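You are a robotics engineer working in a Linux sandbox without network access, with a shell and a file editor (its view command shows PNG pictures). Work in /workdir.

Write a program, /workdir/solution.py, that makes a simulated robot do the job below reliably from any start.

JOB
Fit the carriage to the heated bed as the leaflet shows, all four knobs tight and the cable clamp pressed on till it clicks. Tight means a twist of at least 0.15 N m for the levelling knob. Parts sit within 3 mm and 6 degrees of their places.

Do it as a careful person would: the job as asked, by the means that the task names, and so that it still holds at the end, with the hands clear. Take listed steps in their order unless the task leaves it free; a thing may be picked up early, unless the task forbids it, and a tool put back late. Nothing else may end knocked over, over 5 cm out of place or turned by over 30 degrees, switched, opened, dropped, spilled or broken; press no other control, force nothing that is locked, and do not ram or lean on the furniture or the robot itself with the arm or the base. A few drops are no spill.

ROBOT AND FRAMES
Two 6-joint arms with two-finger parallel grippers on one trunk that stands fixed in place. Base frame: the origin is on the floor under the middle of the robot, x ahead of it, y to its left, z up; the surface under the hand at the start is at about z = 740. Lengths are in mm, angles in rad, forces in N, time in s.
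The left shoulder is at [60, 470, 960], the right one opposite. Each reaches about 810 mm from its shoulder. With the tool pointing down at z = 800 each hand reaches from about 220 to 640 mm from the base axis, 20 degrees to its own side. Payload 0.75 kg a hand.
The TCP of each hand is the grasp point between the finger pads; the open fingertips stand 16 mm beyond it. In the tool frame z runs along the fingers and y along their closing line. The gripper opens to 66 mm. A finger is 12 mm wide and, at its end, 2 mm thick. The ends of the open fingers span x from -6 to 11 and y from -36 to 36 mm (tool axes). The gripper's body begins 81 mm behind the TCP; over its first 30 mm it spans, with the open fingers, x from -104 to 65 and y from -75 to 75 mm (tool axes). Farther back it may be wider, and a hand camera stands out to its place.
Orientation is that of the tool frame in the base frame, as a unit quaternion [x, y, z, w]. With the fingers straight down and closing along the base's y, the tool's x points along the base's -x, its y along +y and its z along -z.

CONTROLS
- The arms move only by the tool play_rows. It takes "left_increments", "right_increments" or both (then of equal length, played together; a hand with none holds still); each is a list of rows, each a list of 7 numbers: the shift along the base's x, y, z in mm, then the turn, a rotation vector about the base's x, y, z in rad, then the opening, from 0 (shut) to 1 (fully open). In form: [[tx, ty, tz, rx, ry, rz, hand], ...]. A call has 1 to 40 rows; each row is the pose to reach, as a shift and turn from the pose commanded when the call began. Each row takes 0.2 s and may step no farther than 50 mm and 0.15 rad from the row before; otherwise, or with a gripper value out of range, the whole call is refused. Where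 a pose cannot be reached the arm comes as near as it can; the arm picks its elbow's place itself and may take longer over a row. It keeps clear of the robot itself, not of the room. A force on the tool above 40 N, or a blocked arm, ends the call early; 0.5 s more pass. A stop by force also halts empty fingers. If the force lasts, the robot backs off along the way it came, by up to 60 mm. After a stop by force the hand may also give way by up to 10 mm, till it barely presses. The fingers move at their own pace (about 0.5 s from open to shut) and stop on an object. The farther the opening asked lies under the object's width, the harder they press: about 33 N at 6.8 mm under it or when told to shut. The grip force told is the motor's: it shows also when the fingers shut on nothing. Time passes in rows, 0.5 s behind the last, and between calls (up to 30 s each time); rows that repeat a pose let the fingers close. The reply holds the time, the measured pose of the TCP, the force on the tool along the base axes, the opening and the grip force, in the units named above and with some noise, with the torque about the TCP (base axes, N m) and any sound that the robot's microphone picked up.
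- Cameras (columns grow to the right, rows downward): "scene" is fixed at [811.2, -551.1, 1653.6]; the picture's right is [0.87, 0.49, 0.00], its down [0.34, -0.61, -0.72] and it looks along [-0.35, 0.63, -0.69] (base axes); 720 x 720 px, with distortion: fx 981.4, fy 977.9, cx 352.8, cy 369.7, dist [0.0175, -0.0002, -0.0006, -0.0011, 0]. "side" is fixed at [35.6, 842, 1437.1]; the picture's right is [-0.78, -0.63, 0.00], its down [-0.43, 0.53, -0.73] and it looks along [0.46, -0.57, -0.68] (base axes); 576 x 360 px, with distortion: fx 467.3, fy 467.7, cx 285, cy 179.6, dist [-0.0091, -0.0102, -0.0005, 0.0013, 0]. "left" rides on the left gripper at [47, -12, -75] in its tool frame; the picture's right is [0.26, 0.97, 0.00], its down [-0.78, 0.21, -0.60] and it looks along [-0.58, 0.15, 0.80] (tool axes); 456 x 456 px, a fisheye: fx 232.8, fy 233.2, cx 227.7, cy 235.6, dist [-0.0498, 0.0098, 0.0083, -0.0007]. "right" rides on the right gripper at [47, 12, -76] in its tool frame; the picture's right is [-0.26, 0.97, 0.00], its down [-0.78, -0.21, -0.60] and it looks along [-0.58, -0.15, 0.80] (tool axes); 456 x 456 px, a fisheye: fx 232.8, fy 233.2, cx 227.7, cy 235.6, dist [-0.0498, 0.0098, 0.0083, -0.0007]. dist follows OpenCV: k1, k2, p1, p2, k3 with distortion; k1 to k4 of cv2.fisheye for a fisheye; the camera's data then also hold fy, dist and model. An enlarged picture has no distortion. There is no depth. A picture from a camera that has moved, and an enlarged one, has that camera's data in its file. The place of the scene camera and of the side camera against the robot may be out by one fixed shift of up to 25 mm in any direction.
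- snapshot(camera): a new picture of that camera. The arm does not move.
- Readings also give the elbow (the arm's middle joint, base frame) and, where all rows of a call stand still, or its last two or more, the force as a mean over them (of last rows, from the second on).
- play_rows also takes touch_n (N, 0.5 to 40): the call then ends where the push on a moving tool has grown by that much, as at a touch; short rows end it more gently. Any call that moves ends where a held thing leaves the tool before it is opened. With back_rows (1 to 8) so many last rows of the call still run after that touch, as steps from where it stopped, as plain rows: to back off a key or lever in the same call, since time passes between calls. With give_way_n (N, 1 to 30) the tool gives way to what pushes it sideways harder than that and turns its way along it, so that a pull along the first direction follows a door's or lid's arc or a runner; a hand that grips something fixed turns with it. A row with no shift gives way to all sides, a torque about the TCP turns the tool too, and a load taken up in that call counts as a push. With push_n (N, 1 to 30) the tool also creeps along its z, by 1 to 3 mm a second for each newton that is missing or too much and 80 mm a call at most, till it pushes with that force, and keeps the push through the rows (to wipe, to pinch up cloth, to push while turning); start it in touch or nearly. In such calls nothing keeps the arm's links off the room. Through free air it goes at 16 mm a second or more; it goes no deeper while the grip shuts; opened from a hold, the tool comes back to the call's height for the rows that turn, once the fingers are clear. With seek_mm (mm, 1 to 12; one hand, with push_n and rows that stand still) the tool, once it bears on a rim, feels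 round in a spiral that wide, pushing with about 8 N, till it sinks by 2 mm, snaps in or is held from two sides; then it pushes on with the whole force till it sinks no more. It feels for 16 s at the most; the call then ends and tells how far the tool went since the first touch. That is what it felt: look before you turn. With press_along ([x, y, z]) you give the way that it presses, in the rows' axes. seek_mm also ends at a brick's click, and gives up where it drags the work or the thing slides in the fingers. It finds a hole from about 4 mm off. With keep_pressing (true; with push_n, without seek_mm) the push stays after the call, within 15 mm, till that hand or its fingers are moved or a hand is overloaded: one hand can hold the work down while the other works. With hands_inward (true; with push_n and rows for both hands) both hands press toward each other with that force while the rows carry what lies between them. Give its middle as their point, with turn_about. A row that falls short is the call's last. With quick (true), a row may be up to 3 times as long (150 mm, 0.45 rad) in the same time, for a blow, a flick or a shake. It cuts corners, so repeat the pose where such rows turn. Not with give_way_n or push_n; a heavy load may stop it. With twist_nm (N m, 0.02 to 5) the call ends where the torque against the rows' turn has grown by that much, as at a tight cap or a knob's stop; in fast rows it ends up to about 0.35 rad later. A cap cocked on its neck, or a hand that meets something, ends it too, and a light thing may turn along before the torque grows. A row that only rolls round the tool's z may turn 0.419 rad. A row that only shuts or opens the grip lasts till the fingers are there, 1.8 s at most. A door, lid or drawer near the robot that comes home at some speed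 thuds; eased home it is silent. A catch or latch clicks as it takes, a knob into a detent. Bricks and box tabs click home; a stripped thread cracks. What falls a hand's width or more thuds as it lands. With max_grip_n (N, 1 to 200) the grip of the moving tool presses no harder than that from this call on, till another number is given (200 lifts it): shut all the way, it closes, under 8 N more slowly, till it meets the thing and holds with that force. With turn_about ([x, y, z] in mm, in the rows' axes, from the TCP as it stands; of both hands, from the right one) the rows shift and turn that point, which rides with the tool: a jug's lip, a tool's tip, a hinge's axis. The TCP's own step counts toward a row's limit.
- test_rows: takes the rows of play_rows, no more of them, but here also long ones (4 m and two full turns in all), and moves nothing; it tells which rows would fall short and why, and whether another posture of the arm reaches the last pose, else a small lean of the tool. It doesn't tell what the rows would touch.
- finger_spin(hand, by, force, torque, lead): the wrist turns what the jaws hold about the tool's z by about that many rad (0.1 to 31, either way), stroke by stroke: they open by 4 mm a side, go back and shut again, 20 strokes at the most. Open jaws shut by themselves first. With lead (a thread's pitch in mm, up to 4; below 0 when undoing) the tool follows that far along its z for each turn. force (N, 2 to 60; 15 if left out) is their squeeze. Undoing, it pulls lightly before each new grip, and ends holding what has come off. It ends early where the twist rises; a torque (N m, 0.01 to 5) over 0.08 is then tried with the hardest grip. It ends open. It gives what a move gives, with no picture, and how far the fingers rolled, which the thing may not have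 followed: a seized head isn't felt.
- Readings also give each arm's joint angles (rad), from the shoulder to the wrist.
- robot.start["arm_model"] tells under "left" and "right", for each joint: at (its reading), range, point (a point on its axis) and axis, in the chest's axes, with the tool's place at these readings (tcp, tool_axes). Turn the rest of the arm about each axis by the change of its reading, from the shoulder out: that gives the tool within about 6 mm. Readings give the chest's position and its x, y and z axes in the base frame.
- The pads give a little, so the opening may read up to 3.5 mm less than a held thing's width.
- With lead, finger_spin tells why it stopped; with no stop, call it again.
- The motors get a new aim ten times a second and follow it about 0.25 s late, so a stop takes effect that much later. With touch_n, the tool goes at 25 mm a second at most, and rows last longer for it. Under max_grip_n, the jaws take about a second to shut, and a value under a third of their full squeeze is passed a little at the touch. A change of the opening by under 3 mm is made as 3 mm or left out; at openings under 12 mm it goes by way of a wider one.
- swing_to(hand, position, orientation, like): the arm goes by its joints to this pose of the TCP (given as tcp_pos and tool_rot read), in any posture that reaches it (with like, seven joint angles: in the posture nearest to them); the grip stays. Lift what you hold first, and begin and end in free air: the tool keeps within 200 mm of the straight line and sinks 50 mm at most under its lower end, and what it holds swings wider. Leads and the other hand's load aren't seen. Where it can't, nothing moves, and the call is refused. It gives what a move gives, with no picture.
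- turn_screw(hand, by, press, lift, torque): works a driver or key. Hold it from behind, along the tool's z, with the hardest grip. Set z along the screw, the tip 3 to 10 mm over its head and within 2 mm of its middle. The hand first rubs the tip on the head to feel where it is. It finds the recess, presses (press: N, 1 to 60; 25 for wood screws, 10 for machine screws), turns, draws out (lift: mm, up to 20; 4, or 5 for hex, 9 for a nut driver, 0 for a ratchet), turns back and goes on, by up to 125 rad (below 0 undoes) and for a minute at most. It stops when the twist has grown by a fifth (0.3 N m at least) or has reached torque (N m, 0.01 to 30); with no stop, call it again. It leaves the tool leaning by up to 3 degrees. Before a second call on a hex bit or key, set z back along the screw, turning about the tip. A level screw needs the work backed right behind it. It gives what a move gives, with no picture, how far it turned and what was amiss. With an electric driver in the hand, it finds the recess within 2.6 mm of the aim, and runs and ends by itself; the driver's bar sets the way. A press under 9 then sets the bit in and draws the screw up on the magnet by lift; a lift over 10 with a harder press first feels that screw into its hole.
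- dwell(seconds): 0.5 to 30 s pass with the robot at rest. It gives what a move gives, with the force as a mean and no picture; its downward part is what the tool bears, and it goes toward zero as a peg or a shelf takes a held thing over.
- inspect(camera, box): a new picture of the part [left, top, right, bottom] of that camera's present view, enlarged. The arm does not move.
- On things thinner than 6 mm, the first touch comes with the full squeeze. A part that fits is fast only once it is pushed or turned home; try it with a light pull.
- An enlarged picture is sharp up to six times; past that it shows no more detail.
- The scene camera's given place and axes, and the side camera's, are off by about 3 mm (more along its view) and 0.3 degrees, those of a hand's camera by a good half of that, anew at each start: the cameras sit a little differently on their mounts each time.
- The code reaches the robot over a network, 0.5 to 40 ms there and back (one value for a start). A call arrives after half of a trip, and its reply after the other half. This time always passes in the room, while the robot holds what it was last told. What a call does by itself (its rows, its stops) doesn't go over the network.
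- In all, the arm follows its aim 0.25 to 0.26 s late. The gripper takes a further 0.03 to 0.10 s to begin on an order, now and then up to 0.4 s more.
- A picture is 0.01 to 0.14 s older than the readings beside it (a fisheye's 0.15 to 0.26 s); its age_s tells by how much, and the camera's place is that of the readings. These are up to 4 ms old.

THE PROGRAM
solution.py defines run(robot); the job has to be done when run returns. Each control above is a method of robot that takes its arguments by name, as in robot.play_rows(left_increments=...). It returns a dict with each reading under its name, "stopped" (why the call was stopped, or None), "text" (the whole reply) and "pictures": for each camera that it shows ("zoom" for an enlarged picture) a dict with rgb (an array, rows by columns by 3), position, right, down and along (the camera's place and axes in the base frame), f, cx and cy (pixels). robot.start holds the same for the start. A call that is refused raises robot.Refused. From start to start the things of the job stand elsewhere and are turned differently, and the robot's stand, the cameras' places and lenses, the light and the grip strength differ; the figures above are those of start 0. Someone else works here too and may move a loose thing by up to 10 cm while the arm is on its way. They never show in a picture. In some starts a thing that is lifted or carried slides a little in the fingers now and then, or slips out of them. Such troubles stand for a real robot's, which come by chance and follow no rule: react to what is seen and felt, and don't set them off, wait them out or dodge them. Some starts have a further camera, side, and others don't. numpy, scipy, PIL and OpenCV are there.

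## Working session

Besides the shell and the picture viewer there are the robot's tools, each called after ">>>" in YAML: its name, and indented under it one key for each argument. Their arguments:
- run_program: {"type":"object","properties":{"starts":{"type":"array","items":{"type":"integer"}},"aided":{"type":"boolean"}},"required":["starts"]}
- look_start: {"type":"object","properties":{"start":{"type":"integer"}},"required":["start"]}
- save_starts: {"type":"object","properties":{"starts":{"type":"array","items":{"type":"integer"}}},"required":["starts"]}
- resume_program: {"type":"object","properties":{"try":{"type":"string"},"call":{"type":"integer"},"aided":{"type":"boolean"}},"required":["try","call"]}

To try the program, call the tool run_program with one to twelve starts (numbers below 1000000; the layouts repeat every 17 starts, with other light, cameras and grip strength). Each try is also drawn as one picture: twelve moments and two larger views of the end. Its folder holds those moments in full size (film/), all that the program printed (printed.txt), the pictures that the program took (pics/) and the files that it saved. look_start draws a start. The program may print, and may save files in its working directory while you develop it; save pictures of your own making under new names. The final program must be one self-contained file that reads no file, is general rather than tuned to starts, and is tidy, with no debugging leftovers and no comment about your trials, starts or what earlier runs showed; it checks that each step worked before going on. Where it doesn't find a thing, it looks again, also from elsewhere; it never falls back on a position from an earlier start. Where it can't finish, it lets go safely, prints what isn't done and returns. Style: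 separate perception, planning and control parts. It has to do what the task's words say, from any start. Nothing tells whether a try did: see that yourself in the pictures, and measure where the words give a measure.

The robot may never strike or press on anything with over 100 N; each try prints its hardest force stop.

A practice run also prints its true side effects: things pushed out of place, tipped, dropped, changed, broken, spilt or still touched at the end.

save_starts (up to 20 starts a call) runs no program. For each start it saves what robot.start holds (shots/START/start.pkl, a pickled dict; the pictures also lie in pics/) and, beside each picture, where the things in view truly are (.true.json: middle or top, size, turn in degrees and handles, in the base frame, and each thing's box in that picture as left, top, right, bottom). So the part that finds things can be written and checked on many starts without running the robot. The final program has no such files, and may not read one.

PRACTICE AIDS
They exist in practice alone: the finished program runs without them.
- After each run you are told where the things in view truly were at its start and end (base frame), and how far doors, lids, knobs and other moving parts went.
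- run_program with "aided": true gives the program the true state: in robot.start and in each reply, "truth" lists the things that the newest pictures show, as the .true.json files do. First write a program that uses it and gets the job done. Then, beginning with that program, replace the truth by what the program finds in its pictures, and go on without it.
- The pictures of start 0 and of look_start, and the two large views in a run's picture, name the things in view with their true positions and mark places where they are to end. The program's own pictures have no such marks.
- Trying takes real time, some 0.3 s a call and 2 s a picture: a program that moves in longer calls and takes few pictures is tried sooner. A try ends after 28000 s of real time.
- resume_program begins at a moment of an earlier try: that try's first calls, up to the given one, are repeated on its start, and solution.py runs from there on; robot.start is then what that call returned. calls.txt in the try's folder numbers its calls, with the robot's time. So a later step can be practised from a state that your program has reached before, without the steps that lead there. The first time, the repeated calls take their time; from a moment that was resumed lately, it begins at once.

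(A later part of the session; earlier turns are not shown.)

```bash
cd /workdir && cat src/40_kinematics.py src/50_planning.py src/60_arm.py
```

```text
# =============================================================================
# Planning: the arm's joints and their calibration
# =============================================================================

JOINTS = [0, 1, 3, 4, 5, 6]
LIMIT_MARGINS = np.array([0.1, 0.1, 0.4, 1.6, 0.1, 0.15])
LEVER = np.array([1.0, 1.0, 1.0, 200.0, 200.0, 200.0])


class Chain:
    """One arm's six joints, as the robot describes them."""

    def __init__(self, model, chest):
        axes = np.array(model["axis"])[JOINTS] @ chest[:3, :3].T
        self.axes = axes / length(axes)[:, None]
        self.points = apply(chest, np.array(model["point"])[JOINTS])
        self.home = np.array(model["at"])[JOINTS]
        self.limits = np.array(model["range"])[JOINTS]
        self.shoulder = self.points[1]
        self.tool = chest @ pose(model["tcp"], Rotation.from_matrix(np.array(model["tool_axes"]).T).as_matrix())

    def links(self, joints):
        """How each link has moved from the described posture."""
        links = [np.eye(4)]
        for axis, point, angle in zip(self.axes, self.points, joints - self.home):
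            turn = rotation(axis * angle)
            links.append(links[-1] @ pose(point - turn @ point, turn))
        return np.array(links[1:])

    def forward(self, joints):
        return self.links(joints)[-1] @ self.tool

    def reach(self, joints):
        return length(self.forward(joints)[:2, 3] - self.shoulder[:2])

    def slopes(self, joints):
        """The tool's pose, and its shift and turn by each joint."""
        links = self.links(joints)
        tool = links[-1] @ self.tool
        axes = np.einsum("nij,nj->ni", links[:, :3, :3], self.axes)
        points = np.einsum("nij,nj->ni", links[:, :3, :3], self.points) + links[:, :3, 3]
        return tool, np.c_[np.cross(axes, tool[:3, 3] - points), axes].T

    def solve(self, target, joints):
        """The joints that come nearest to `target`, starting from `joints`."""
        for _ in range(25):
            tool, slopes = self.slopes(joints)
            error, slopes = difference(target, tool) * LEVER, slopes * LEVER[:, None]
            if np.abs(error).max() < 0.003:
                break
            step = np.linalg.solve(slopes.T @ slopes + 4 * np.eye(6), slopes.T @ error)
            joints = joints + step * min(1.0, 0.5 / np.abs(step).max())
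        return joints

    def posture(self, target):
        """Joints for `target`, elbow up and well inside their limits, or None."""
        wrist = target[:3, 3] - target[:3, 2] * length(self.tool[:3, 3] - self.points[4]) - self.shoulder
        if length(wrist) > length(self.points[2] - self.shoulder) + length(self.points[4] - self.points[2]):
            return None
        seed = np.array([np.arctan2(wrist[1], wrist[0]) * self.axes[0, 2], 0.5, 1.2, 0.0, 1.2, 0.0])
        tool, slopes = self.slopes(seed)
        seed[5] = difference(target, tool)[3:] @ slopes[3:, 5]
        joints = self.solve(target, seed)
        joints[5] = wrapped(joints[5])
        inside = np.minimum(joints - self.limits[:, 0], self.limits[:, 1] - joints) > LIMIT_MARGINS
        return joints if inside.all() and length(difference(target, self.forward(joints)) * LEVER) < 0.1 else None


Sight = namedtuple("Sight", "joints placed spread")


def whitener(sight):
    """Weights for the error of a pose in the camera frame, allowing for the arm's own play."""
    swing = np.eye(6)
    swing[:3, 3:] = np.cross(np.eye(3), sight.placed[:3, 3]).T
    play = swing @ np.diag([0.5] * 3 + [0.0025] * 3) ** 2 @ swing.T
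    return np.linalg.inv(np.linalg.cholesky(sight.spread + play))


class Calibration:
    """What the motors do not tell: the joints' zero errors, the camera's seat, and how the two arms' frames differ."""

    SPREADS = np.array([0.012] * 3 + [0.04] * 3 + [1.5] * 3 + [0.003] * 3)

    def __init__(self, chain, mount):
        self.chain, self.given_mount = chain, mount
        self.errors = np.zeros(12)
        self.base = np.eye(4)

    @property
    def offsets(self):
        return self.errors[:6]

    @property
    def mount(self):
        return moved(self.given_mount, self.errors[6:])

    def tool(self, joints):
        return self.base @ self.chain.forward(joints + self.offsets)

    def camera(self, joints):
        return self.tool(joints) @ self.mount

    def posture(self, target):
        joints = self.chain.posture(inverse(self.base) @ target)
        return None if joints is None else joints - self.offsets

    def solve(self, target, joints):
        return self.chain.solve(inverse(self.base) @ target, joints + self.offsets) - self.offsets

    def adjust(self, sights, bed):
        """Fit the errors to sights of the bed, which lies flat near `bed`. Returns its pose and the sights' misfits."""
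        weights = [whitener(sight) for sight in sights]
        spreads = np.r_[self.SPREADS, 30, 30, 1.0, 0.15]

        def lying(values):
            return moved(levelled(bed), np.r_[values[12:15], 0, 0, values[15]])

        def misfits(scaled):
            self.errors = (scaled * spreads)[:12]
            flat = lying(scaled * spreads)
            return np.array([weight @ difference(sight.placed, inverse(self.camera(sight.joints)) @ flat)
                             for sight, weight in zip(sights, weights)])

        start = np.r_[self.errors, np.zeros(4)] / spreads
        best = least_squares(lambda scaled: np.r_[misfits(scaled).ravel(), scaled], start,
                             loss="soft_l1", f_scale=2.0).x
        return lying(best * spreads), length(misfits(best))


# =============================================================================
# Planning: where the hand goes
# =============================================================================

CRUISE = 60.0
ROOM = 8.0
STROKE = 2.75

Grasp = namedtuple("Grasp", "tool opening width tilt")


def hand_yaw(tool):
    return np.arctan2(-tool[0, 1], tool[1, 1])


def cruising(tool, load=None):
    """The pose over `tool` at which the fingers and their load pass above everything."""
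    points = np.array([[0, 0, FINGERTIP]]) if load is None else load.points
    return shifted(tool, (TABLE + CRUISE - apply(tool, points)[:, 2].min()) * UP)


def clearance(tool, opening, bodies):
    points = apply(tool, hand_points(opening))
    return gap(points, bodies), points[:, 2].min() - TABLE


def crowding(tool, opening, bodies):
    """What it costs to come so close to the bodies; no price is enough for touching them or the table."""
    room, floor = clearance(tool, opening, bodies)
    return np.inf if room < 0.5 or floor < -1.5 else (max(0.0, ROOM - room) / ROOM) ** 2


def reaches(arm, tool, spare=3.0):
    """Whether the arm gets to a pose and to the cruising height above it, with some mm to spare."""
    outward = np.r_[(tool[:2, 3] - arm.chain.shoulder[:2]), 0]
    further = shifted(tool, spare * outward / length(outward))
    return all(arm.posture(shifted(further, height * UP)) is not None for height in (CRUISE, 0))


def gripping(part, yaw, tilt=0.0, tips=None):
    """The tool's pose with the middle of its pads on the part."""
    pads = apply(part.pose, ((part.kind.tips if tips is None else tips) + 6) * UP)
    height = FINGERTIP * np.cos(tilt) + 6 * np.sin(tilt) - 6
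    return hand(pads + height * UP - 9 * np.sin(tilt) * about_z(yaw)[:, 0], yaw, tilt)


def plan_grasps(arm, part, bench, steepest):
    """The ways to take a part, best first: upright, clear of its neighbours, and with little turning."""
    bodies, options = bench.bodies(but=part), []
    for turn, width in part.kind.grips:
        yaw = yaw_of(part.pose) + turn
        for tilt in np.arange(0, steepest + 0.01, 0.05):
            tool = gripping(part, yaw, tilt)
            if reaches(arm, tool):
                turning = abs(wrapped(yaw - hand_yaw(arm.tool)))
                for play, price in ((10, 0),) if part.kind is CARRIAGE else ((15, 0), (9, 0.3)):
                    cost = tilt + price + 0.08 * turning + crowding(tool, width + play, bodies)
                    options.append((cost, Grasp(tool, width + play, width, tilt)))
                break
    return [grasp for cost, grasp in sorted(options, key=lambda option: option[0]) if np.isfinite(cost)]


def plan_seat(arm, load, opening, step, bench):
    """The held part's pose on its seat (bed frame), turned so that the camera is over the bed; or None."""
    bodies, options = bench.bodies(), []
    for turn in step.kind.turns:
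        seat = pose(step.seat, about_z(turn))
        tool = bench.bed @ seat @ inverse(load.pose)
        if reaches(arm, tool) and abs(arm.posture(tool)[5]) < STROKE:
            camera_side = tool[:3, 0] @ bench.bed[:3, :3] @ np.array(step.seat) / (length(step.seat[:2]) + 1)
            options.append((0.3 * camera_side + crowding(tool, opening, bodies), seat))
    cost, seat = min(options, key=lambda option: option[0], default=(np.inf, None))
    return seat if np.isfinite(cost) else None


def plan_fetch(arm, part, step, bench):
    """A grasp with which the part can also be fitted, or None. What leans has to be laid flat first."""
    if lean_of(part.pose) > LEANING:
        return None
    for grasp in plan_grasps(arm, part, bench, 0.45 if part.kind in (SPACER, KNOB) else 0.3)[:6]:
        load = Part(part.kind, inverse(grasp.tool) @ part.pose)
        if plan_seat(arm, load, grasp.opening, step, bench) is not None:
            return grasp
    return None


def plan_spot(arm, builder, load, opening, bench):
    """A free place near the hand where its load can stand, and be taken from straight above by the builder."""
    here, bodies, spots = arm.tool @ load.pose, bench.bodies(), []
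    for x in np.arange(290, 560, 15):
        for y in np.arange(-110, 590, 15):
            part = Part(load.kind, standing([x, y], yaw_of(here)))
            room = gap(part.points, bodies)
            if room > 8 and part.points[:, 0].min() > 275:
                spots.append((length(part.place - here[:3, 3]) + 10 * max(0.0, 40 - room), part))
    for _, part in sorted(spots, key=lambda spot: spot[0]):
        if reaches(builder, gripping(part, 0.0), spare=12):
            for turn in (0, 0.4, -0.4, 0.8, -0.8):
                spot = part.pose @ pose(axes=about_z(turn))
                tool = spot @ inverse(load.pose)
                lift = max(0.0, 1 - clearance(tool, opening, [])[1]) * UP
                if reaches(arm, tool) and crowding(shifted(tool, lift), opening, bodies) < 0.1:
                    return shifted(spot, lift)
    return None


def plan_route(arm, target, load, bench):
    """Waypoints: up to the cruising height, across, and down. The hand turns well away from the leaflet."""
    first, last = (max(tool, cruising(tool, load), key=lambda way: way[2, 3]) for tool in (arm.tool, target))
    for back in (0, 50, 100, 150):
        ends = [shifted(tool, [min(0.0, max(-back, 400 - tool[0, 3])), 0, 0]) for tool in (first, last)]
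        way = arm.straight_way(*ends, np.linspace(0, 1, 14))
        rooms = [gap(apply(tool, hand_points(FULL_OPENING)), bench.leaflet) for tool in way]
        if min(rooms) >= min(rooms[0] - 3, rooms[-1] - 3, 25):
            break
    route = [arm.tool, first, *ends, last, target]
    return [tool for before, tool in zip(route, route[1:]) if length(difference(tool, before) * LEVER) > 4]


def plan_stroke(arm, knob, opening, tips, bodies):
    """The longest range of the roll joint over which the open hand stays clear round a knob."""
    joints = arm.posture(gripping(knob, 0.0, tips=tips))
    if joints is None:
        return None
    best = run = []
    for roll in np.linspace(-STROKE, STROKE, 23):
        free = clearance(arm.calibration.tool(np.r_[joints[:5], roll]), opening, bodies)[0] > 0
        run = run + [roll] if free else []
        best = max(best, run, key=len)
    return (best[0], best[-1]) if len(best) > 4 else None


def plan_sights(arm, view, bed, count):
    """Poses that show the bed well, in postures as unlike one another as can be."""
    marks = bed_edges(UP)[::12, POINT]
    options = []
    for x in np.arange(290, bed[0, 3] + 61, 70):
        for y in bed[1, 3] + np.arange(-320, 241, 80):
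            for z, yaw, tilt in ((z, yaw, tilt) for z in (130, 210) for yaw in ALL_ROUND[::2] for tilt in (0, 0.4)):
                tool = hand([x, y, TABLE + z], yaw, tilt)
                placed = inverse(tool @ arm.calibration.mount) @ bed
                if length(placed[:3, 3]) < 430 and view.shows(apply(placed, marks)).mean() > 0.6:
                    joints = arm.posture(tool)
                    if joints is not None and abs(joints[5]) < STROKE:
                        options.append((joints * [1, 1, 1, 1, 1, 0.6], length(placed[:3, 3]), tool))
    chosen = []
    for _ in range(min(count, len(options))):
        taken = [arm.joints * [1, 1, 1, 1, 1, 0.6]] + [option[0] for option in chosen]
        chosen.append(max(options, key=lambda option: length(option[0] - taken).min() / option[1]))
    return [tool for joints, _, tool in sorted(chosen, key=lambda option: option[0][5])]


# =============================================================================
# Control: one arm
# =============================================================================

# A joint rests off its command by its sag, give or take its friction (rad).
# The shoulder's sag and friction also grow with the reach (rad per mm).
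SAG, REACH_SAG = np.array([0, 0, -7, 0, 0, 0]) * 1e-3, -50e-6
FRICTION, REACH_FRICTION = np.array([3, 8.5, 7, 2, 4, 3]) * 1e-3, 23e-6
SHOULDER_STIFFNESS, ELBOW_STIFFNESS = 206e3, 330e3
STEERING = [1, 3, 4, 5]
PACE = 1.2


class Trouble(Exception):
    """A step did not work; it may be tried again."""


class Arm:
    """An arm that is steered by where its tool truly is. Its `load` is placed in the tool frame."""

    def __init__(self, robot, side):
        self.robot, self.side = robot, side
        start = robot.start
        chest = pose(start["chest position"], np.array(start["chest axes"], float).T)
        self.chain = Chain(start["arm_model"][side], chest)
        self.heard = []
        self._read(start)
        self.aim = self.chain.forward(self.joints)
        self.calibration = Calibration(self.chain, inverse(self.aim) @ camera_pose(start["pictures"][side]))
        self.calibrated = False
        self.lens = View(start["pictures"][side], np.eye(4))
        self.opening = FULL_OPENING
        self.load = self.grasp = None

    # Readings

    def _read(self, reply):
        """Take in a reply; the tool's finer reading refines the rounded joint angles."""
        self.reply, self.rested = reply, False
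        self.width = reply[self.side + "_grip_width"]
        if reply.get("heard"):
            self.heard.append(str(reply["heard"]))
        joints = np.array(reply[self.side + "_joint angles"])[JOINTS]
        told = pose(reply[self.side + "_tcp_pos"], Rotation.from_quat(reply[self.side + "_tool_rot"]).as_matrix())
        tool, slopes = self.chain.slopes(joints)
        sigmas = np.array([0.05] * 3 + [6e-4] * 3 + [3e-4] * 6)
        self.joints = joints + np.linalg.lstsq(np.vstack([slopes, np.eye(6)]) / sigmas[:, None],
                                               np.r_[difference(told, tool), np.zeros(6)] / sigmas, rcond=None)[0]

    @property
    def snapped(self):
        return any("snap" in sound for sound in self.heard)

    @property
    def tool(self):
        return self.calibration.tool(self.joints)

    @property
    def held(self):
        return Part(self.load.kind, self.tool @ self.load.pose)

    @property
    def lag(self):
        return self.chain.solve(self.aim, self.joints) - self.joints

    def usual_lag(self, joints, way=0):
        """The lag with which the joints come to rest after moving each its `way`."""
        reach = self.chain.reach(joints) * np.eye(6)[1]
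        return SAG + REACH_SAG * reach + way * (FRICTION + REACH_FRICTION * reach)

    @property
    def bearing_down(self):
        """How hard (N) the tool bears on something, by the shoulder's lag; the force readings are much noisier."""
        return (self.lag - self.usual_lag(self.joints, 1))[1] * SHOULDER_STIFFNESS / self.chain.reach(self.joints)

    def posture(self, target):
        return self.calibration.posture(target)

    def _joints_for(self, target):
        """Like `posture`, but also at the edge of the arm's range, next to where it stands."""
        joints = self.posture(target)
        return self.calibration.solve(target, self.joints) if joints is None else joints

    def straight_way(self, first, last, shares):
        """Poses on the line between two poses, turning as the joints do."""
        start, end = self._joints_for(first), self._joints_for(last)
        return [pose(first[:3, 3] + share * (last[:3, 3] - first[:3, 3]),
                     self.calibration.tool(start + share * (end - start))[:3, :3]) for share in shares]

    # Pictures

    @property
    def camera(self):
        return self.calibration.camera(self.joints)

    def _rest(self):
        if not self.rested:
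            self._read(self.robot.dwell(seconds=0.5))
        self.rested = True

    def _view(self, picture, fingers):
        blockers = carried(inverse(self.calibration.mount), finger_bodies(self.width)) if fingers else []
        return View(picture, self.camera, blockers)

    def look(self):
        self._rest()
        return self._view(self.robot.snapshot(camera=self.side)["pictures"][self.side], True)

    def look_closely(self, points, fingers=True):
        """An enlargement of the part of the picture that holds `points`."""
        self._rest()
        pixels = np.clip(self.lens.pixels(apply(inverse(self.camera), points)), 0, self.lens.size)
        half = np.clip(0.6 * np.ptp(pixels, axis=0).max(), 38, 150)
        middle = np.clip((pixels.min(0) + pixels.max(0)) / 2, half, self.lens.size - half)
        area = [int(value) for value in np.r_[middle - half, middle + half]]
        return self._view(self.robot.inspect(camera=self.side, box=area)["pictures"]["zoom"], fingers)

    # Motion

    def play(self, aims, **options):
        """Command poses, in the motors' own terms. Tells whether all were played."""
        for first in range(0, len(aims), 40):
            rows = [[*map(float, difference(aim, self.aim)), float(self.opening / FULL_OPENING)]
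                    for aim in aims[first:first + 40]]
            self._read(self.robot.play_rows(**{self.side + "_increments": rows}, **options))
            self.aim = aims[first:first + 40][-1]
            if self.reply["stopped"] or "out of reach" in self.reply["text"]:
                self.relax()
                return False
        return True

    def swing(self, joints):
        """Command the joints themselves; rows are followed less exactly, and only add to the last command."""
        aim = self.chain.forward(joints)
        self._read(self.robot.swing_to(hand=self.side, position=aim[:3, 3].tolist(),
                                       orientation=Rotation.from_matrix(aim[:3, :3]).as_quat().tolist(),
                                       like=np.insert(joints, 2, 0.0).tolist()))
        self.aim = aim

    def relax(self):
        """Command the pose that the arm stands in."""
        try:
            self.swing(self.joints + self.usual_lag(self.joints))
        except self.robot.Refused:
            self.aim = self.chain.forward(self.joints)

    def move(self, target, speed=150.0):
        """Go straight to `target` through free air, starting and stopping gently."""
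        joints, lag = self.joints, self.lag
        change = self._joints_for(target) - joints
        way = np.clip(change / 0.01, -1, 1)
        end_lag = lag + np.abs(way) * (self.usual_lag(joints + change, np.sign(way)) - lag)
        distance, turn = length(target[:3, 3] - self.tool[:3, 3]), np.abs(change) @ [1, 0.4, 0.4, 1, 0.4, 1]
        count = int(1.6 * max(distance / (0.2 * speed), turn / 0.13)) + 2
        shares = (1 - np.cos(np.linspace(0, np.pi, count + 1)[1:])) / 2
        aims = []
        for share, waypoint in zip(shares, self.straight_way(self.tool, target, shares)):
            joints = self.calibration.solve(waypoint, joints)
            aims.append(self.chain.forward(joints + lag + np.sqrt(share) * (end_lag - lag)))
        if not self.play(aims + aims[-1:]):
            raise Trouble("the arm was stopped on its way")

    def nudge(self, step):
        """Shift and turn the command by a small step."""
        step = np.r_[step, np.zeros(6 - len(step))]
        rows = int(max(length(step[:3]) / 2.5, length(step[3:]) / 0.05)) + 1
        aims = [moved(self.aim, step * (row + 1) / rows) for row in range(rows)]
        if not self.play(aims + aims[-1:]):
            raise Trouble("the arm met something")

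    def settle(self, target, across, upright=1.0, turn=0.015):
        """Sink to `target` down a narrowing funnel, in steps small enough for the joints' friction."""
        for attempt in range(30):
            error = difference(target, self.tool)
            off, height, twist, slack = length(error[:2]), -error[2], length(error[3:]), max(1, attempt / 12)
            if off < across * slack and twist < turn * slack and -upright * slack - 1 < height < upright * slack:
                return
            step = 0.5 * error
            step[:2] *= off > 0.6 * across
            step[3:] *= twist > 0.6 * turn
            step[2] *= height < -upright - 1 or (height > upright and off < across * slack + 0.25 * height)
            self.nudge(np.clip(step, -8, 8))
        raise Trouble("the hand does not get to its place")

    def load_slopes(self, joints):
        """The load's shift along x, y and z, and its yaw, by each joint."""
        tool, slopes = self.chain.slopes(joints + self.calibration.offsets)
        return np.vstack([slopes[:3] + np.cross(slopes[3:].T, tool[:3, :3] @ self.load.place).T, slopes[5]])

    def above(self, place, height):
        """The tool's pose from which the shoulder alone sinks the load by `height` to `place`."""
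        joints = self._joints_for(place @ inverse(self.load.pose))
        return self.calibration.tool(joints + np.eye(6)[1] * height / self.load_slopes(joints)[2, 1])

    def thread(self, entry, depth):
        """Bring the load `depth` mm past `entry`. Tells whether it got there without bearing on anything.

        A joint that starts to move does so with a jump. So the shoulder alone
        lowers the load, and the wrist, whose jumps count least, steers it.
        """
        lever = self.load.kind.radius if len(self.load.kind.turns) < 3 else 0.0
        for attempt in range(90):
            error = difference(entry, self.held.pose)[[0, 1, 2, 5]]
            height = -error[2]
            if height <= -depth or self.bearing_down > (4 if height < 2.5 else 7):
                return height <= -depth
            slopes = self.load_slopes(self.joints)[:, STEERING]
            steps = np.linalg.solve(slopes, error * [1, 1, height > 0, lever > 0])
            misses = np.abs(steps[1:]) * np.r_[length(slopes[:2, 1:3].T), 0.7 * lever]
            slack = max(1.0, attempt / 25)
            lag = self.lag
            if height < 0 or length(misses) < 0.5 * slack + 0.2 * max(0.0, height - 3):
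                lag[1] -= PACE / slopes[2, 0]
            lag[3:] += np.clip(0.6 * steps[1:], -0.006, 0.006) * (misses > 0.28 * slack)
            self.swing(self.joints + np.r_[lag[:3], np.clip(lag[3:], -0.018, 0.018)])
        raise Trouble("the hand does not get to its place")

    def lower(self, to, pace=PACE):
        """Sink the load steadily till it is at `to` or bears on something."""
        for _ in range(40):
            error, force = difference(to, self.held.pose), self.bearing_down
            if error[2] >= 0 or force > 6:
                return
            self.nudge(np.r_[np.clip(0.25 * error[:2], -0.4, 0.4) * (force < 2), -pace])

    def press(self, force):
        """Bear straight down with about this force (N). A lowered aim would push outward too, and drag the work."""
        torques = -force * self.chain.slopes(self.joints)[1][2]
        twists = np.r_[0, torques[1] / SHOULDER_STIFFNESS, torques[2] / ELBOW_STIFFNESS, 0, 0, 0]
        self.swing(self.joints + self.usual_lag(self.joints, np.sign(twists)) + twists)

    def roll(self, to, pace=0.4, **options):
        """Turn only the last joint. Tells whether it got there."""
        by = self.joints[5] + self.lag[5] - to
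        count = int(abs(by) / pace) + 1
        aims = [self.aim @ pose(axes=about_z(by * (row + 1) / count)) for row in range(count)]
        return self.play(aims + aims[-1:], **options)

    def wind(self, twist, limit):
        """Turn the last joint on by small steps till it meets this twist (N m) or `limit`. Returns the most it met."""
        joints, readings, most = self.joints + self.lag, [], 0.0
        while most < twist and joints[5] > limit:
            joints[5] -= 0.025
            self.swing(joints)
            readings.append(-self.tool[:3, 2] @ self.reply[self.side + "_ft_torque"])
            most = max(most, sum(readings[-4:]) / 4)
        self.relax()
        return most

    def set_opening(self, opening, **options):
        self.opening = float(np.clip(opening, 0, FULL_OPENING))
        self.play([self.aim] * 3, **options)
```

```bash
cd /workdir && cat src/70_job.py
```

```text
# =============================================================================
# Control: the job
# =============================================================================

PARKS = {"left": hand([330, 540, 1000]), "right": hand([260, -400, 1020])}
BED_LOOKOUTS = [hand([430, 290, 970]), hand([340, 190, 970]), hand([400, 400, 970], 0.5), hand([330, 300, 990], -0.8)]
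# The first three cover the table; the others show what the fingers or another part hid.
LOOKOUTS = [hand([370, 490, 950]), hand([440, 150, 930], -0.4, 0.3), hand([330, 60, 950], -0.2),
            hand([340, 20, 920], -1.2, 0.3), hand([450, 120, 900], 0.9), hand([480, 300, 930], -1.4, 0.2),
            hand([330, 280, 950], 0.2), hand([480, 500, 930], 0.9, 0.2)]
TRIES = 6
HOVER = 10.0
TURNING_OPENING, TURNING_TIPS = 50.0, 6.5
# Twists (N m). The wrist's own friction counts in the second; not much more would spin the bed on the table.
SNUG, TIGHT = 0.12, 0.27


class Job:
    def __init__(self, robot):
        self.left, self.right = Arm(robot, "left"), Arm(robot, "right")
        self.bench = Bench()
        self.fastened = []

    def run(self):
        for arm in (self.right, self.left):
            arm.relax()
        for step in STEPS:
            self.insist(step)

    def insist(self, step):
        """Do a step; after a mishap, get ready anew and try again."""
        for attempt in range(TRIES):
            try:
                if attempt or not self.left.calibrated:
                    self.get_ready()
                return self.carry_out(step, attempt > 0)
            except Trouble as trouble:
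                print(f"{step.kind.name}: {trouble}")
        raise Trouble(f"the {step.kind.name} could not be fitted")

    def get_ready(self):
        """Empty the hands, and look the table over."""
        self.withdraw()
        self.find_bed()
        if not self.left.calibrated:
            self.calibrate(self.left)
        self.survey()

    def withdraw(self):
        for arm in (self.right, self.left):
            if arm.load is not None and self.holds(arm):
                self.put_down(arm)
            elif arm.opening == 0:
                self.release(arm)
        self.travel(self.right, PARKS["right"])

    def undone(self):
        return ([f"{step.kind.name} not fitted" for step in STEPS if step not in self.bench.fitted]
                + [f"{step.kind.name} not fastened" for step in self.bench.fitted
                   if step.kind in FASTENERS and step not in self.fastened])

    # Looking

    def find_bed(self):
        arm = self.left
        for lookout in BED_LOOKOUTS:
            self.travel(arm, lookout)
            view = arm.look()
            if arm.calibrated and self.refit_bed(view):
                return
            fit = find_bed(view, self.bench.bed_edges, 0.01 if arm.calibrated else 0.08)
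            if fit:
                self.bench.bed = fit.pose
                return
        raise Trouble("the bed is not to be seen")

    def refit_bed(self, view, held=()):
        """Follow the bed, which slides easily. Tells whether it was seen."""
        bench = self.bench
        view = view.past(held)
        for doubt in (3, 10):
            fit = fit_bed(view, bench.bed_edges, levelled(bench.bed), doubt, 0.01)
            fit = fit_bed(view, bench.bed_edges, fit.pose, 1.5, 0.01)
            if good(fit, 0.6, 50):
                bench.bed = fit.pose
                return True
        return False

    def sight_bed(self, arm, bed):
        """The bed as an arm with unknown errors sees it, from afar in an enlargement; or None."""
        view, model = arm.look(), self.bench.bed_edges
        fit = fit_known_bed(view, model, bed)
        if not good(fit, 0.7, 100):
            fit = find_bed(view, model, 0.08)
        if fit and length(fit.pose[:3, 3] - view.pose[:3, 3]) > 260:
            close = arm.look_closely(apply(fit.pose, STUDS))
            fit = fit_bed(close, model, fit_bed(close, model, fit.pose, 6, 0.05).pose, 2, 0.05)
        return Sight(arm.joints, inverse(view.pose) @ fit.pose, fit.spread) if good(fit, 0.5, 120) else None

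    def calibrate(self, arm):
        """Learn the arm's errors from sights of the bed. The left arm's frame is the one that counts."""
        bed, sights, misfits = self.bench.bed, [], []
        for target in plan_sights(arm, arm.look(), bed, 10):
            self.travel(arm, target)
            sight = self.sight_bed(arm, bed)
            if sight:
                sights.append(sight)
                bed, misfits = arm.calibration.adjust(sights, bed)
        sights = [sight for sight, misfit in zip(sights, misfits) if misfit < 7]
        if len(sights) < (5 if arm is self.left else 3):
            raise Trouble(f"the {arm.side} arm sees too little of the bed")
        bed, _ = arm.calibration.adjust(sights, bed)
        arm.calibrated = True
        if arm is self.left:
            self.bench.bed = bed
        else:
            arm.calibration.base = levelled(self.bench.bed) @ inverse(levelled(bed))

    def survey(self):
        """Look the table over till the leaflet and all the parts still needed are known."""
        arm, bench, views = self.left, self.bench, []
        needed = [step.kind for step in STEPS if step not in bench.fitted]
        for lookout in LOOKOUTS:
            self.travel(arm, lookout)
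            views.append(arm.look())
            bench.leaflet = find_leaflet(views) or bench.leaflet
            self.notice(arm, views[-1])
            if len(views) >= 3 and bench.leaflet and all(len(bench.spares(k)) >= needed.count(k) for k in needed):
                return

    def notice(self, arm, view):
        """Bring the loose parts up to date with a view."""
        bench, colours = self.bench, colour_masks(view.rgb)
        view = view.past(bench.on_bed() + bench.leaflet)
        bench.loose = [part for part in bench.loose if part.kind is CARRIAGE or not shows_gone(view, colours, part)]
        for rough in sighted_parts(view, colours):
            doubt = 5 + length(rough.place - view.pose[:3, 3]) / 40
            if all(length(part.place - rough.place) > doubt + (part.kind is not rough.kind) * part.kind.radius / 2
                   for part in bench.loose if part.kind is not CARRIAGE):
                fit = fit_standing(arm.look_closely(rough.points), rough.kind, rough.pose, 8)
                if good(fit):
                    self.record(Part(rough.kind, fit.pose))
        if not bench.spares(CARRIAGE) and all(step.kind is not CARRIAGE for step in bench.fitted):
            fits = find_carriage(view, colours, [0], 0.01), find_carriage(view, colours, [0, 12, 24, 36], 0.15)
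            fit = fits[0] if good(fits[0], 0.8) else best_fit(filter(None, fits))
            if fit:
                self.record(Part(CARRIAGE, fit.pose))

    def record(self, seen):
        for part in self.bench.spares(seen.kind):
            if length(part.place - seen.place) < seen.kind.radius + 7:
                part.pose = seen.pose
                return
        self.bench.loose.append(seen)

    @staticmethod
    def look_at(arm, part, fingers=True):
        return arm.look() if part.kind is CARRIAGE else arm.look_closely(part.points, fingers)

    def measure(self, arm, part, doubt):
        """Place a standing part exactly. Tells whether it is there."""
        for _ in range(2):
            fit = fit_standing(self.look_at(arm, part), part.kind, part.pose, doubt)
            if not good(fit):
                return False
            shift, part.pose = fit.pose[:3, 3] - part.place, fit.pose
            if length(shift) < 7:
                break
        return True

    def measure_load(self, arm, share=0.4):
        """See how the load lies in the fingers now. Tells whether that could be made out."""
        if not self.holds(arm):
            raise Trouble("it is no longer in the fingers")
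        fit = fit_held(self.look_at(arm, arm.held, fingers=False), arm.load.kind, arm.held.pose)
        if good(fit, share, 20):
            arm.load.pose = inverse(arm.tool) @ fit.pose
        return good(fit, share, 20)

    def see_on(self, step):
        """The part of a step, if it shows on its pins or studs, however high, from any of a few sides."""
        arm, bench = self.left, self.bench
        lifts = np.arange(3 * (step.kind is KNOB), step.tip - step.seat[2] - 4, 8)
        for attempt, yaw in enumerate((hand_yaw(arm.tool), 0.0, 1.2, -1.2)):
            tool = gripping(bench.seated(step), yaw)
            if attempt or length(tool[:2, 3] - arm.tool[:2, 3]) > 25:
                if not reaches(arm, tool, spare=0):
                    continue
                arm.opening = FULL_OPENING
                self.travel(arm, shifted(cruising(tool), 10 * UP))
            view = arm.look()
            self.refit_bed(view, bench.seated(step).bodies)
            parts = [Part(step.kind, shifted(bench.seated(step).pose, lift * UP)) for lift in lifts]
            if step.kind is not CARRIAGE and all(shows_gone(view, colour_masks(view.rgb), part) for part in parts):
                break
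            for part in parts:
                if self.measure(arm, part, 5) and length(bench.offset(part, step)[:2]) < 2.5:
                    return part
        return None

    def see_seated(self, step):
        """The part of a step, if it is down on its seat. One that is stuck higher up counts as loose."""
        bench, part = self.bench, self.see_on(step)
        if part is None:
            return None
        bench.loose = [other for other in bench.loose if length(other.place - part.place) > 10]
        if bench.offset(part, step)[2] < (9 if step.kind is KNOB else 4.5):
            return part
        bench.loose.append(part)
        return None

    # Handling

    def travel(self, arm, target):
        for waypoint in plan_route(arm, target, arm.load, self.bench):
            arm.move(waypoint)

    @staticmethod
    def holds(arm):
        return arm.grasp.width - 6 < arm.width < arm.grasp.width + 4

    @staticmethod
    def close_on(arm, grasp, squeeze=200, within=0.9):
        """Come down round a thing from above and grip it."""
        over = shifted(grasp.tool, 22 * UP)
        if arm.tool[2, 3] > over[2, 3]:
            arm.move(over, 70)
        arm.settle(grasp.tool, across=within, upright=within)
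        arm.grasp = grasp
        arm.set_opening(0, max_grip_n=squeeze)
        if not Job.holds(arm):
            raise Trouble("the fingers did not take it")

    def release(self, arm):
        arm.relax()
        arm.set_opening(arm.grasp.opening)
        arm.load = None
        self.travel(arm, cruising(arm.tool))

    def pick(self, arm, part, plan):
        """Take a part, measured afresh from above it; `plan` gives the grasp. Tells whether it was still to be had."""
        grasp = plan()
        for _ in range(4):
            arm.opening = grasp.opening
            self.travel(arm, cruising(grasp.tool))
            view = arm.look()
            self.notice(arm, view)
            if part not in self.bench.loose or not self.measure(arm, part, 8):
                self.bench.loose = [other for other in self.bench.loose if other is not part]
                return False
            looked_from, grasp = grasp.tool, plan()
            if grasp is None:
                return False
            change = difference(grasp.tool, looked_from)
            if length(change[:3]) < 12 and length(change[3:]) < 0.3:
                break
        arm.opening = grasp.opening
        self.travel(arm, cruising(grasp.tool))
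        self.close_on(arm, grasp, part.kind.squeeze)
        if part.kind is SPACER:
            part.pose = pose(part.place, about_z(hand_yaw(arm.tool)))
        self.bench.loose.remove(part)
        arm.load = Part(part.kind, inverse(arm.tool) @ part.pose)
        arm.load.pose[1, 3] = 0
        self.travel(arm, cruising(arm.tool, arm.load))
        self.measure_load(arm)
        return True

    def put_down(self, arm):
        spot = plan_spot(arm, self.left, arm.load, arm.grasp.opening, self.bench)
        if spot is None:
            raise Trouble("there is no room to put it down")
        self.travel(arm, shifted(spot @ inverse(arm.load.pose), HOVER * UP))
        arm.lower(shifted(spot, -0.5 * UP))
        self.bench.loose.append(Part(arm.load.kind, levelled(arm.held.pose)))
        self.release(arm)

    def bring_near(self, part):
        """Move a part to where the left hand takes it from straight above, with the arm that reaches it better."""
        def best_grasp(arm):
            return next(iter(plan_grasps(arm, part, self.bench, 0.7)), None)

        grasps = {arm: best_grasp(arm) for arm in (self.left, self.right)}
        tilts = {arm: grasp.tilt + 0.15 * (arm is self.right) for arm, grasp in grasps.items() if grasp}
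        if not tilts:
            raise Trouble("neither hand gets at it")
        arm = min(tilts, key=tilts.get)
        if arm is self.right:
            self.travel(self.left, PARKS["left"])
            if not arm.calibrated:
                self.calibrate(arm)
            if best_grasp(arm) is None:
                raise Trouble("the right hand does not get at it")
        if self.pick(arm, part, lambda: best_grasp(arm)):
            self.put_down(arm)
        self.travel(self.right, PARKS["right"])

    def fetch(self, step):
        """Take in the left hand the suitable part that is nearest to the step's seat."""
        arm, bench = self.left, self.bench
        for _ in range(8):
            if not bench.spares(step.kind):
                self.survey()
            spares = sorted(bench.spares(step.kind), key=lambda part: length(bench.offset(part, step)))
            if not spares:
                raise Trouble("none is to be seen")
            part = next((part for part in spares if plan_fetch(arm, part, step, bench)), None)
            if part is None:
                self.bring_near(spares[0])
            elif self.pick(arm, part, lambda: plan_fetch(arm, part, step, bench)):
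                return
        raise Trouble("there is no way to grip it")

    # The steps

    def carry_out(self, step, again):
        if step not in self.bench.fitted:
            self.fit(step, again)
        if step.kind in FASTENERS:
            (self.click if step.kind is CLAMP else self.tighten)(step)
            self.fastened.append(step)

    def fit(self, step, again):
        if not (again and self.see_seated(step)):
            self.fetch(step)
            self.land(step)
            self.release(self.left)
            if not self.see_seated(step):
                raise Trouble("it did not stay on")
        self.bench.fitted.append(step)

    def land(self, step):
        """Lower the load over its pins or studs; go up and aim again if it does not go down on them."""
        arm, bench, rise = self.left, self.bench, step.tip - step.seat[2]
        misjudged = np.zeros(3)

        def entry():
            return shifted(bench.bed @ shifted(seat, rise * UP), misjudged)

        def look(share=0.4):
            if not self.measure_load(arm, share):
                raise Trouble("it lies askew in the fingers")
            if not self.refit_bed(arm.look(), arm.held.bodies):
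                raise Trouble("the bed is not where it was seen")

        for _ in range(8):
            seat = plan_seat(arm, arm.load, arm.grasp.opening, step, bench)
            if seat is None:
                raise Trouble("it cannot be fitted as it is held")
            self.travel(arm, cruising(arm.above(entry(), HOVER), arm.load))
            look()
            arm.settle(arm.above(entry(), HOVER), across=2.0, upright=2.0, turn=0.02)
            look()
            error = difference(arm.above(entry(), HOVER), arm.tool)
            if length(error[:2]) > 4 or length(error[3:]) > 0.04 or error[2] > HOVER - 4:
                continue
            if arm.thread(entry(), 4.0) and step.kind is not KNOB:
                arm.lower(bench.bed @ shifted(seat, 1.5 * UP), 2.4 if rise > 12 else PACE)
            look(share=0.2)
            error = difference(entry(), arm.held.pose)
            if error[2] > (2.5 if step.kind in FASTENERS else rise - 7) and length(error[:2]) < 5.5:
                return
            if error[2] < 2.5:
                # The height at which it met the tip tells how far its distance from the camera was misjudged.
                sight = arm.held.place - arm.camera[:3, 3]
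                misjudged = sight / sight[2] * np.clip(misjudged[2] - error[2], -2, 2)
            self.travel(arm, cruising(arm.tool, arm.load))
            self.measure_load(arm)
        raise Trouble("it does not go on")

    def revisit(self, step):
        """Look at a fitted part from straight above, turning the hand only if it cannot stand there otherwise."""
        arm, seated = self.left, self.bench.seated(step)
        tool = gripping(seated, hand_yaw(arm.tool))
        self.travel(arm, cruising(tool if reaches(arm, tool, spare=0) else gripping(seated, 0.0)))
        part = self.see_seated(step)
        if part is None:
            self.bench.fitted.remove(step)
            raise Trouble("it is no longer on")
        return part

    def click(self, step):
        """Press on the clamp with the shut fingers, harder and harder, till it is heard to snap in."""
        arm = self.left
        if arm.snapped:
            return
        clamp = self.revisit(step)
        top = shifted(gripping(clamp, hand_yaw(arm.tool), tips=CLAMP.height), 3 * UP)
        arm.set_opening(0)
        arm.move(shifted(top, 12 * UP), 70)
        arm.settle(top, across=1.5)
        for force in (1, 2, 4, 8, 12, 16, 20, 24, 27, 30, 32):
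            arm.press(force)
            if arm.snapped or arm.reply["stopped"]:
                break
        arm.relax()
        self.travel(arm, cruising(arm.tool))
        arm.set_opening(FULL_OPENING)
        self.revisit(step)
        if not arm.snapped:
            raise Trouble("it did not click")

    def tighten(self, step):
        """Run a knob down stroke by stroke, centring on it afresh each time, and wind it tight once it resists."""
        arm, bench = self.left, self.bench
        arm.opening = TURNING_OPENING
        knob = self.revisit(step)
        arm.opening = TURNING_OPENING
        stroke = plan_stroke(arm, knob, arm.opening, TURNING_TIPS, bench.bodies(but=step))
        if stroke is None:
            raise Trouble("there is no room to turn it")
        self.travel(arm, cruising(gripping(knob, hand_yaw(arm.tool))))
        seat = bench.seated(step).place[2]
        for _ in range(int(60 / (stroke[1] - stroke[0])) + 3):
            if arm.joints[5] < stroke[0] + 1.2:
                arm.roll(stroke[1])
            tool = gripping(knob, hand_yaw(arm.tool), tips=TURNING_TIPS)
            self.close_on(arm, Grasp(tool, TURNING_OPENING, 2 * KNOB_RADIUS, 0.0), within=1.4)
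            resisted = not arm.roll(stroke[0], 0.4 if knob.place[2] > seat + 3 else 0.2, twist_nm=SNUG)
            twist = arm.wind(TIGHT, max(stroke[0] - 0.1, arm.joints[5] - 0.6)) if resisted else 0.0
            arm.set_opening(TURNING_OPENING)
            if not self.measure(arm, knob, 4):
                raise Trouble("it is not where it was turned")
            if twist > 0.9 * TIGHT and knob.place[2] < seat + 3:
                return self.travel(arm, cruising(arm.tool))
        raise Trouble("it does not get tight")


def run(robot):
    job = Job(robot)
    for action in (job.run, job.withdraw, lambda: job.travel(job.left, PARKS["left"])):
        try:
            action()
        except (Trouble, robot.Refused) as trouble:
            print(f"Stopped: {trouble}")
    print("Not done: " + ", ".join(job.undone()) if job.undone() else "The carriage is fitted.")
```

```bash
cd /workdir && cat dev/hooks.py dev/common.py
```

```text
# ---------------- development hooks ----------------
import pickle, time, traceback, sys, os, functools
np.set_printoptions(precision=2,suppress=True,linewidth=220)
RESUME=None; STOP_AFTER=None; MAX_TROUBLE=None; MAX_CLOCK=None; TROUBLES=[0]; D6=np.array([1,1,1,57.3,57.3,57.3])
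KINDS={k.name:k for k in (CLAMP,SPACER,KNOB,CARRIAGE)}
Kind.__reduce__=lambda s:(_kind,(s.name,))
def _kind(n): return KINDS[n]
class Rec:
    def __init__(s,robot):
        s.robot=robot; s.Refused=robot.Refused; s.log=[]; s.n=-1; s.start=robot.start; s.truth=None; s.clock=0; s.shots=[]
        if RESUME: s.n=RESUME[1]-1; s.start=_unpack(pickle.load(open('/workdir/runs/%s/start.pkl'%RESUME[0],'rb')))
        pickle.dump(_pack(s.start),open('start.pkl','wb')); s.keep('start',{},robot.start)
    def keep(s,n,k,r):
        s.n+=1; s.log.append((s.n,n,k,_pack(r))); s.clock=r.get('clock',s.clock)
        if r.get('truth'): s.truth=r['truth']
        if r.get('stopped') or r.get('heard'): say('  !',n,{a:b for a,b in k.items() if 'incr' not in a},r.get('stopped'),r.get('heard'))
    def __getattr__(s,n):
        def f(**k):
            try: r=getattr(s.robot,n)(**k)
            except s.Refused as e: say('  REFUSED',n,e); raise
            s.keep(n,k,r)
            if MAX_CLOCK and s.clock>MAX_CLOCK: raise Enough
            return r
        return f
def _pack(r): r=dict(r); r['pictures']={c:dict(p,rgb=cv2.imencode('.png',p['rgb'])[1].tobytes()) for c,p in r.get('pictures',{}).items()}; return r
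def _unpack(r): r=dict(r); r['pictures']={c:dict(p,rgb=cv2.imdecode(np.frombuffer(p['rgb'],np.uint8),1)) for c,p in r.get('pictures',{}).items()}; return r
REC=None; TRACE_=[]; DEPTH=[0]
def say(*a):
    line=' '.join(str(x) for x in a); TRACE_.append('[%d %.0f]%s%s'%(REC.n if REC else 0,REC.clock if REC else 0,' '*DEPTH[0],' '.join(line.split())))
def wrap(owner,name,before=None,after=None):
    old=getattr(owner,name) if isinstance(owner,type) else owner[name]
    static=isinstance(owner,type) and isinstance(owner.__dict__[name],staticmethod)
    def new(*a,**k):
        if before: before(*a,**k)
        n=REC.n; DEPTH[0]+=1
        try: r=old(*a,**k)
        except Trouble as t:
            if not hasattr(t,'told'): t.told=1; say('TROUBLE in',name,t); TROUBLES[0]+=1
            if MAX_TROUBLE is not None and TROUBLES[0]>MAX_TROUBLE: raise Enough
            raise
        finally: DEPTH[0]-=1
        if after: after(r,REC.n-n,*a,**k)
        return r
    if isinstance(owner,type): setattr(owner,name,staticmethod(new) if static else new)
    else: owner[name]=new
_view0=Arm._view
def _view(s,p,f):
    v=_view0(s,p,f); v.call=REC.n; return v
Arm._view=_view
def shot(tag,views,fit,**k): REC.shots.append(dict(k,tag=tag,views=[(v.call,v.pose,v.blockers) for v in views],fit=tuple(fit) if fit else None,n=REC.n))
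def fs(f): return '%.2f/%d'%(f.share,f.count)
def truth(name,near):
    c=[t for t in REC.truth or [] if name in t['name']]
    t=min(c,key=lambda t:length(np.array(t['centre'])-near),default=None)
    return t and 'T(%d,%d,%d y%d t%d)'%(*t['centre'],t['yaw'],t['tilt']) or ''
G=globals()
def _standing(r,n,view,kind,guess,doubt): shot('standing',[view],r,kind=kind.name,guess=guess); say('standing',kind.name,fs(r),r.pose[:3,3],difference(r.pose,guess)[:3],truth(kind.name,r.pose[:3,3]))
def _held(r,n,view,kind,guess): shot('held',[view],r,kind=kind.name,guess=guess); say('held',fs(r),difference(r.pose,guess)*D6,truth(kind.name,r.pose[:3,3]) if kind is CARRIAGE else '')
wrap(G,'fit_standing',after=_standing); wrap(G,'fit_held',after=_held)
LAST={}
wrap(G,'fit_bed',after=lambda r,n,view,*a:LAST.update(bed=([view],r)))
def _bed(r,n,job,view,held=()): shot('bed',*LAST['bed']); say('bed',r,fs(LAST['bed'][1]),difference(LAST['bed'][1].pose,LAST['was'])*D6)
wrap(Job,'refit_bed',lambda job,*a:LAST.update(was=job.bench.bed),_bed)
wrap(Calibration,'adjust',after=lambda r,n,c,s,*a:say('sight',fs(LAST['bed'][1]),'dist %d'%length(s[-1].placed[:3,3]),'%.1f'%r[1][-1],*(['misfit',r[1].round(1),'err',(c.errors*([1e3]*6+[1]*3+[1e3]*3)).round(1)] if len(s)<=LAST.get('ns',0) else []),LAST.update(ns=len(s) if len(s)>LAST.get('ns',0) else 0) or ''))
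wrap(Job,'notice',after=lambda r,n,job,arm,view:shot('notice',[view],None,bed=job.bench.bed,leaflet=job.bench.leaflet))
wrap(Job,'survey',lambda j:say('survey'),lambda r,n,j:say('known',' '.join('%s(%d,%d)'%(p.kind.name[-5:],*p.place[:2]) for p in j.bench.loose),'leaflet',bool(j.bench.leaflet) and min(np.arange(500,900),key=lambda x:abs(gap(np.array([[x,200,741.]]),j.bench.leaflet)+.1-.5))))
wrap(Arm,'settle',after=lambda r,n,a,t,*b,**k:say('settle',n,difference(a.tool,t)[:3]))
def _way(name):
    old=getattr(Arm,name)
    def f(s,x):
        old(s,x)
        if 'entry' in LAST: LAST['way'].append(np.r_[difference(LAST['entry'],s.held.pose)*D6,s.bearing_down])
    setattr(Arm,name,f)
_way('nudge'); _way('swing')
def _lower(name,r,n,a,entry,*b,**k):
    W=np.array(LAST['way']).reshape(-1,7); del LAST['entry']; REC.shots.append(dict(tag='way',way=W,n=REC.n,name=name))
    i=np.nonzero(W[:,2]>0)[0][:1]; X=W[i[0]-1]+(W[i[0]]-W[i[0]-1])*W[i[0]-1,2]/(W[i[0]-1,2]-W[i[0],2]) if len(i) and i[0] and name=='thread' else None
    say(name,n,'end',W[-1] if len(W) else '',*(['at entry',X[[0,1,5,6]]] if X is not None else []))
for _n in ('lower','thread'): wrap(Arm,_n,lambda a,e,*b,**k:LAST.update(entry=e,way=[]),functools.partial(_lower,_n))
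wrap(Arm,'roll',after=lambda r,n,a,to,*b,**k:k and say('roll',r,b,'%.2f'%a.joints[5],'w',a.width,'T',a.reply[a.side+'_ft_torque'][2],'lag %.1f'%(a.lag[5]*1e3)))
def _wind(r,n,a,*b): say('wind',n,'%.2f'%r,'j5 %.2f'%a.joints[5],[l[3]['left_ft_torque'][2] for l in REC.log[-n:]])
wrap(Arm,'wind',after=_wind)
wrap(Arm,'press',after=lambda r,n,a,f:say('press',f,a.tool[:3,3],a.reply['left_ft_force']))
wrap(Job,'close_on',after=lambda r,n,a,g,*b,**k:say('gripped',a.side,a.width,'tilt %.2f open %d yaw %.2f'%(g.tilt,g.opening,hand_yaw(g.tool))))
for _n in ('pick','put_down','bring_near','land','calibrate','withdraw','release','see_seated','tighten','click','fetch'):
    wrap(Job,_n,functools.partial(lambda n,j,*a:say(n,*[x.side if isinstance(x,Arm) else x.place if isinstance(x,Part) else '' for x in a]),_n))
STATES={}
class Enough(Exception): pass
def _insist(job,step,again):
    STATES[REC.n]=pickle.dumps(dict(bench=dict(job.bench.__dict__,fitted=[STEPS.index(s) for s in job.bench.fitted],loose=[(p.kind.name,p.pose) for p in job.bench.loose]),fastened=[STEPS.index(s) for s in job.fastened],
        arms=[dict(errors=a.calibration.errors,base=a.calibration.base,aim=a.aim,opening=a.opening,calibrated=a.calibrated,heard=a.heard) for a in (job.left,job.right)]))
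    say('=====','again' if again else '',STEPS.index(step),step.kind.name,truth('heated bed',0))
    if STOP_AFTER is not None and STEPS.index(step)>STOP_AFTER: raise Enough
wrap(Job,'carry_out',_insist)
def restore(job,at=None):
    S=pickle.loads(pickle.load(open('/workdir/runs/%s/states.pkl'%RESUME[0],'rb'))[at or RESUME[1]]); b=job.bench; b.__dict__.update(S['bench'])
    b.fitted=[STEPS[i] for i in b.fitted]; b.loose=[Part(KINDS[k],P) for k,P in b.loose]; job.fastened=[STEPS[i] for i in S['fastened']]
    r=REC.robot.start if 'left_tcp_pos' in REC.robot.start else REC.dwell(seconds=.5)
    for a,s in zip((job.left,job.right),S['arms']): a.calibration.errors=s.pop('errors'); a.calibration.base=s.pop('base',np.eye(4)); a._read(r); a.__dict__.update(s)
_run=run; _jobrun=Job.run
def resumed(job):
    restore(job); todo=[s for s in STEPS if s not in job.bench.fitted or (s.kind in (CLAMP,KNOB) and s not in job.fastened)]
    for step in todo: job.insist(step)
def run(robot):
    global REC
    t0=time.time(); REC=Rec(robot)
    if RESUME and Job.run is _jobrun: Job.run=resumed
    try: _run(REC)
    except Enough: pass
    except Exception: traceback.print_exc(file=sys.stdout); say(traceback.format_exc())
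    finally:
        pickle.dump((REC.log,REC.shots),open('log.pkl','wb')); pickle.dump(STATES,open('states.pkl','wb')); open('trace.txt','w').write('\n'.join(TRACE_)+'\n')
        print('calls',REC.n,'real %.0f s'%(time.time()-t0))
import sys,pickle,glob
sys.path.insert(0,'/workdir/dev')
src=''.join(open(f).read() for f in sorted(glob.glob('/workdir/src/*.py')))
exec(compile(src,'sol','exec'),globals())
from plot import plot,grid
np.set_printoptions(precision=2,suppress=True,linewidth=220)
def unpack(r): r=dict(r); r['pictures']={c:dict(p,rgb=cv2.imdecode(np.frombuffer(p['rgb'],np.uint8),1)) for c,p in r.get('pictures',{}).items()}; return r
def loadrun(name):
    log,shots=pickle.load(open(f'/workdir/runs/{name}/log.pkl','rb')); start=pickle.load(open(f'/workdir/runs/{name}/start.pkl','rb'))
    return log,shots,unpack(start)
class Fake:
    def __init__(s,start): s.start=start
def series(name,side='left'):
    """call, name, kwargs, commanded joints, measured joints, reply"""
    log,shots,start=loadrun(name); arm=Arm(Fake(start),side); out=[]; aim=arm.aim
    for n,f,k,r in log[1:]:
        if f=='swing_to' and k['hand']==side: aim=pose(k['position'],Rotation.from_quat(k['orientation']).as_matrix())
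        elif f=='play_rows' and side+'_increments' in k: aim=moved(aim,np.array(k[side+'_increments'][-1][:6]))
        else: continue
        arm._read(r); out.append((n,f,k,arm.chain.solve(aim,arm.joints),arm.joints.copy(),r))
    return arm,out
def pic(log,n):
    for m,f,k,r in log:
        if m==n: return list(unpack(r)['pictures'].values())[0]
def overlay(log,shot,scale=1):
    """edge model of a logged fit drawn on its picture"""
    call,P,B=shot['views'][0]; p=pic(log,call); v=View(p,P,B); im=cv2.resize(p['rgb'][...,::-1].copy(),None,fx=scale,fy=scale,interpolation=cv2.INTER_CUBIC)
    if shot['fit'] is not None:
        F=shot['fit'][0]; model=bed_edges if shot['tag']=='bed' else {k.name:k for k in (CLAMP,SPACER,KNOB,CARRIAGE)}[shot['kind']].edges
        E=model((inverse(F)@P)[:3,3]); X=apply(F,E[:,POINT]); X=X[v.sees(X)]
        for u in v.project(X): cv2.circle(im,tuple(((u+.5)*scale).astype(int).tolist()),1,(0,255,0),-1)
    cv2.putText(im,'%d %s %s'%(call,shot['tag'],'%.2f/%d'%shot['fit'][1:3] if shot['fit'] else ''),(4,16),0,.5,(255,255,255),2); cv2.putText(im,'%d %s %s'%(call,shot['tag'],'%.2f/%d'%shot['fit'][1:3] if shot['fit'] else ''),(4,16),0,.5,(0,0,0),1)
    return im
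def show(run,calls,cols=3,size=456):
    log,shots,_=loadrun(run); ims=[]
    for c in calls:
        s=[s for s in shots if s.get('views') and s['views'][0][0]==c and s['tag']!='notice']
        im=overlay(log,s[-1]) if s else pic(log,c)['rgb'][...,::-1].copy()
        ims.append(cv2.resize(im,(size,size),interpolation=cv2.INTER_AREA))
    grid(ims,cols,'/workdir/v/a.png')
```

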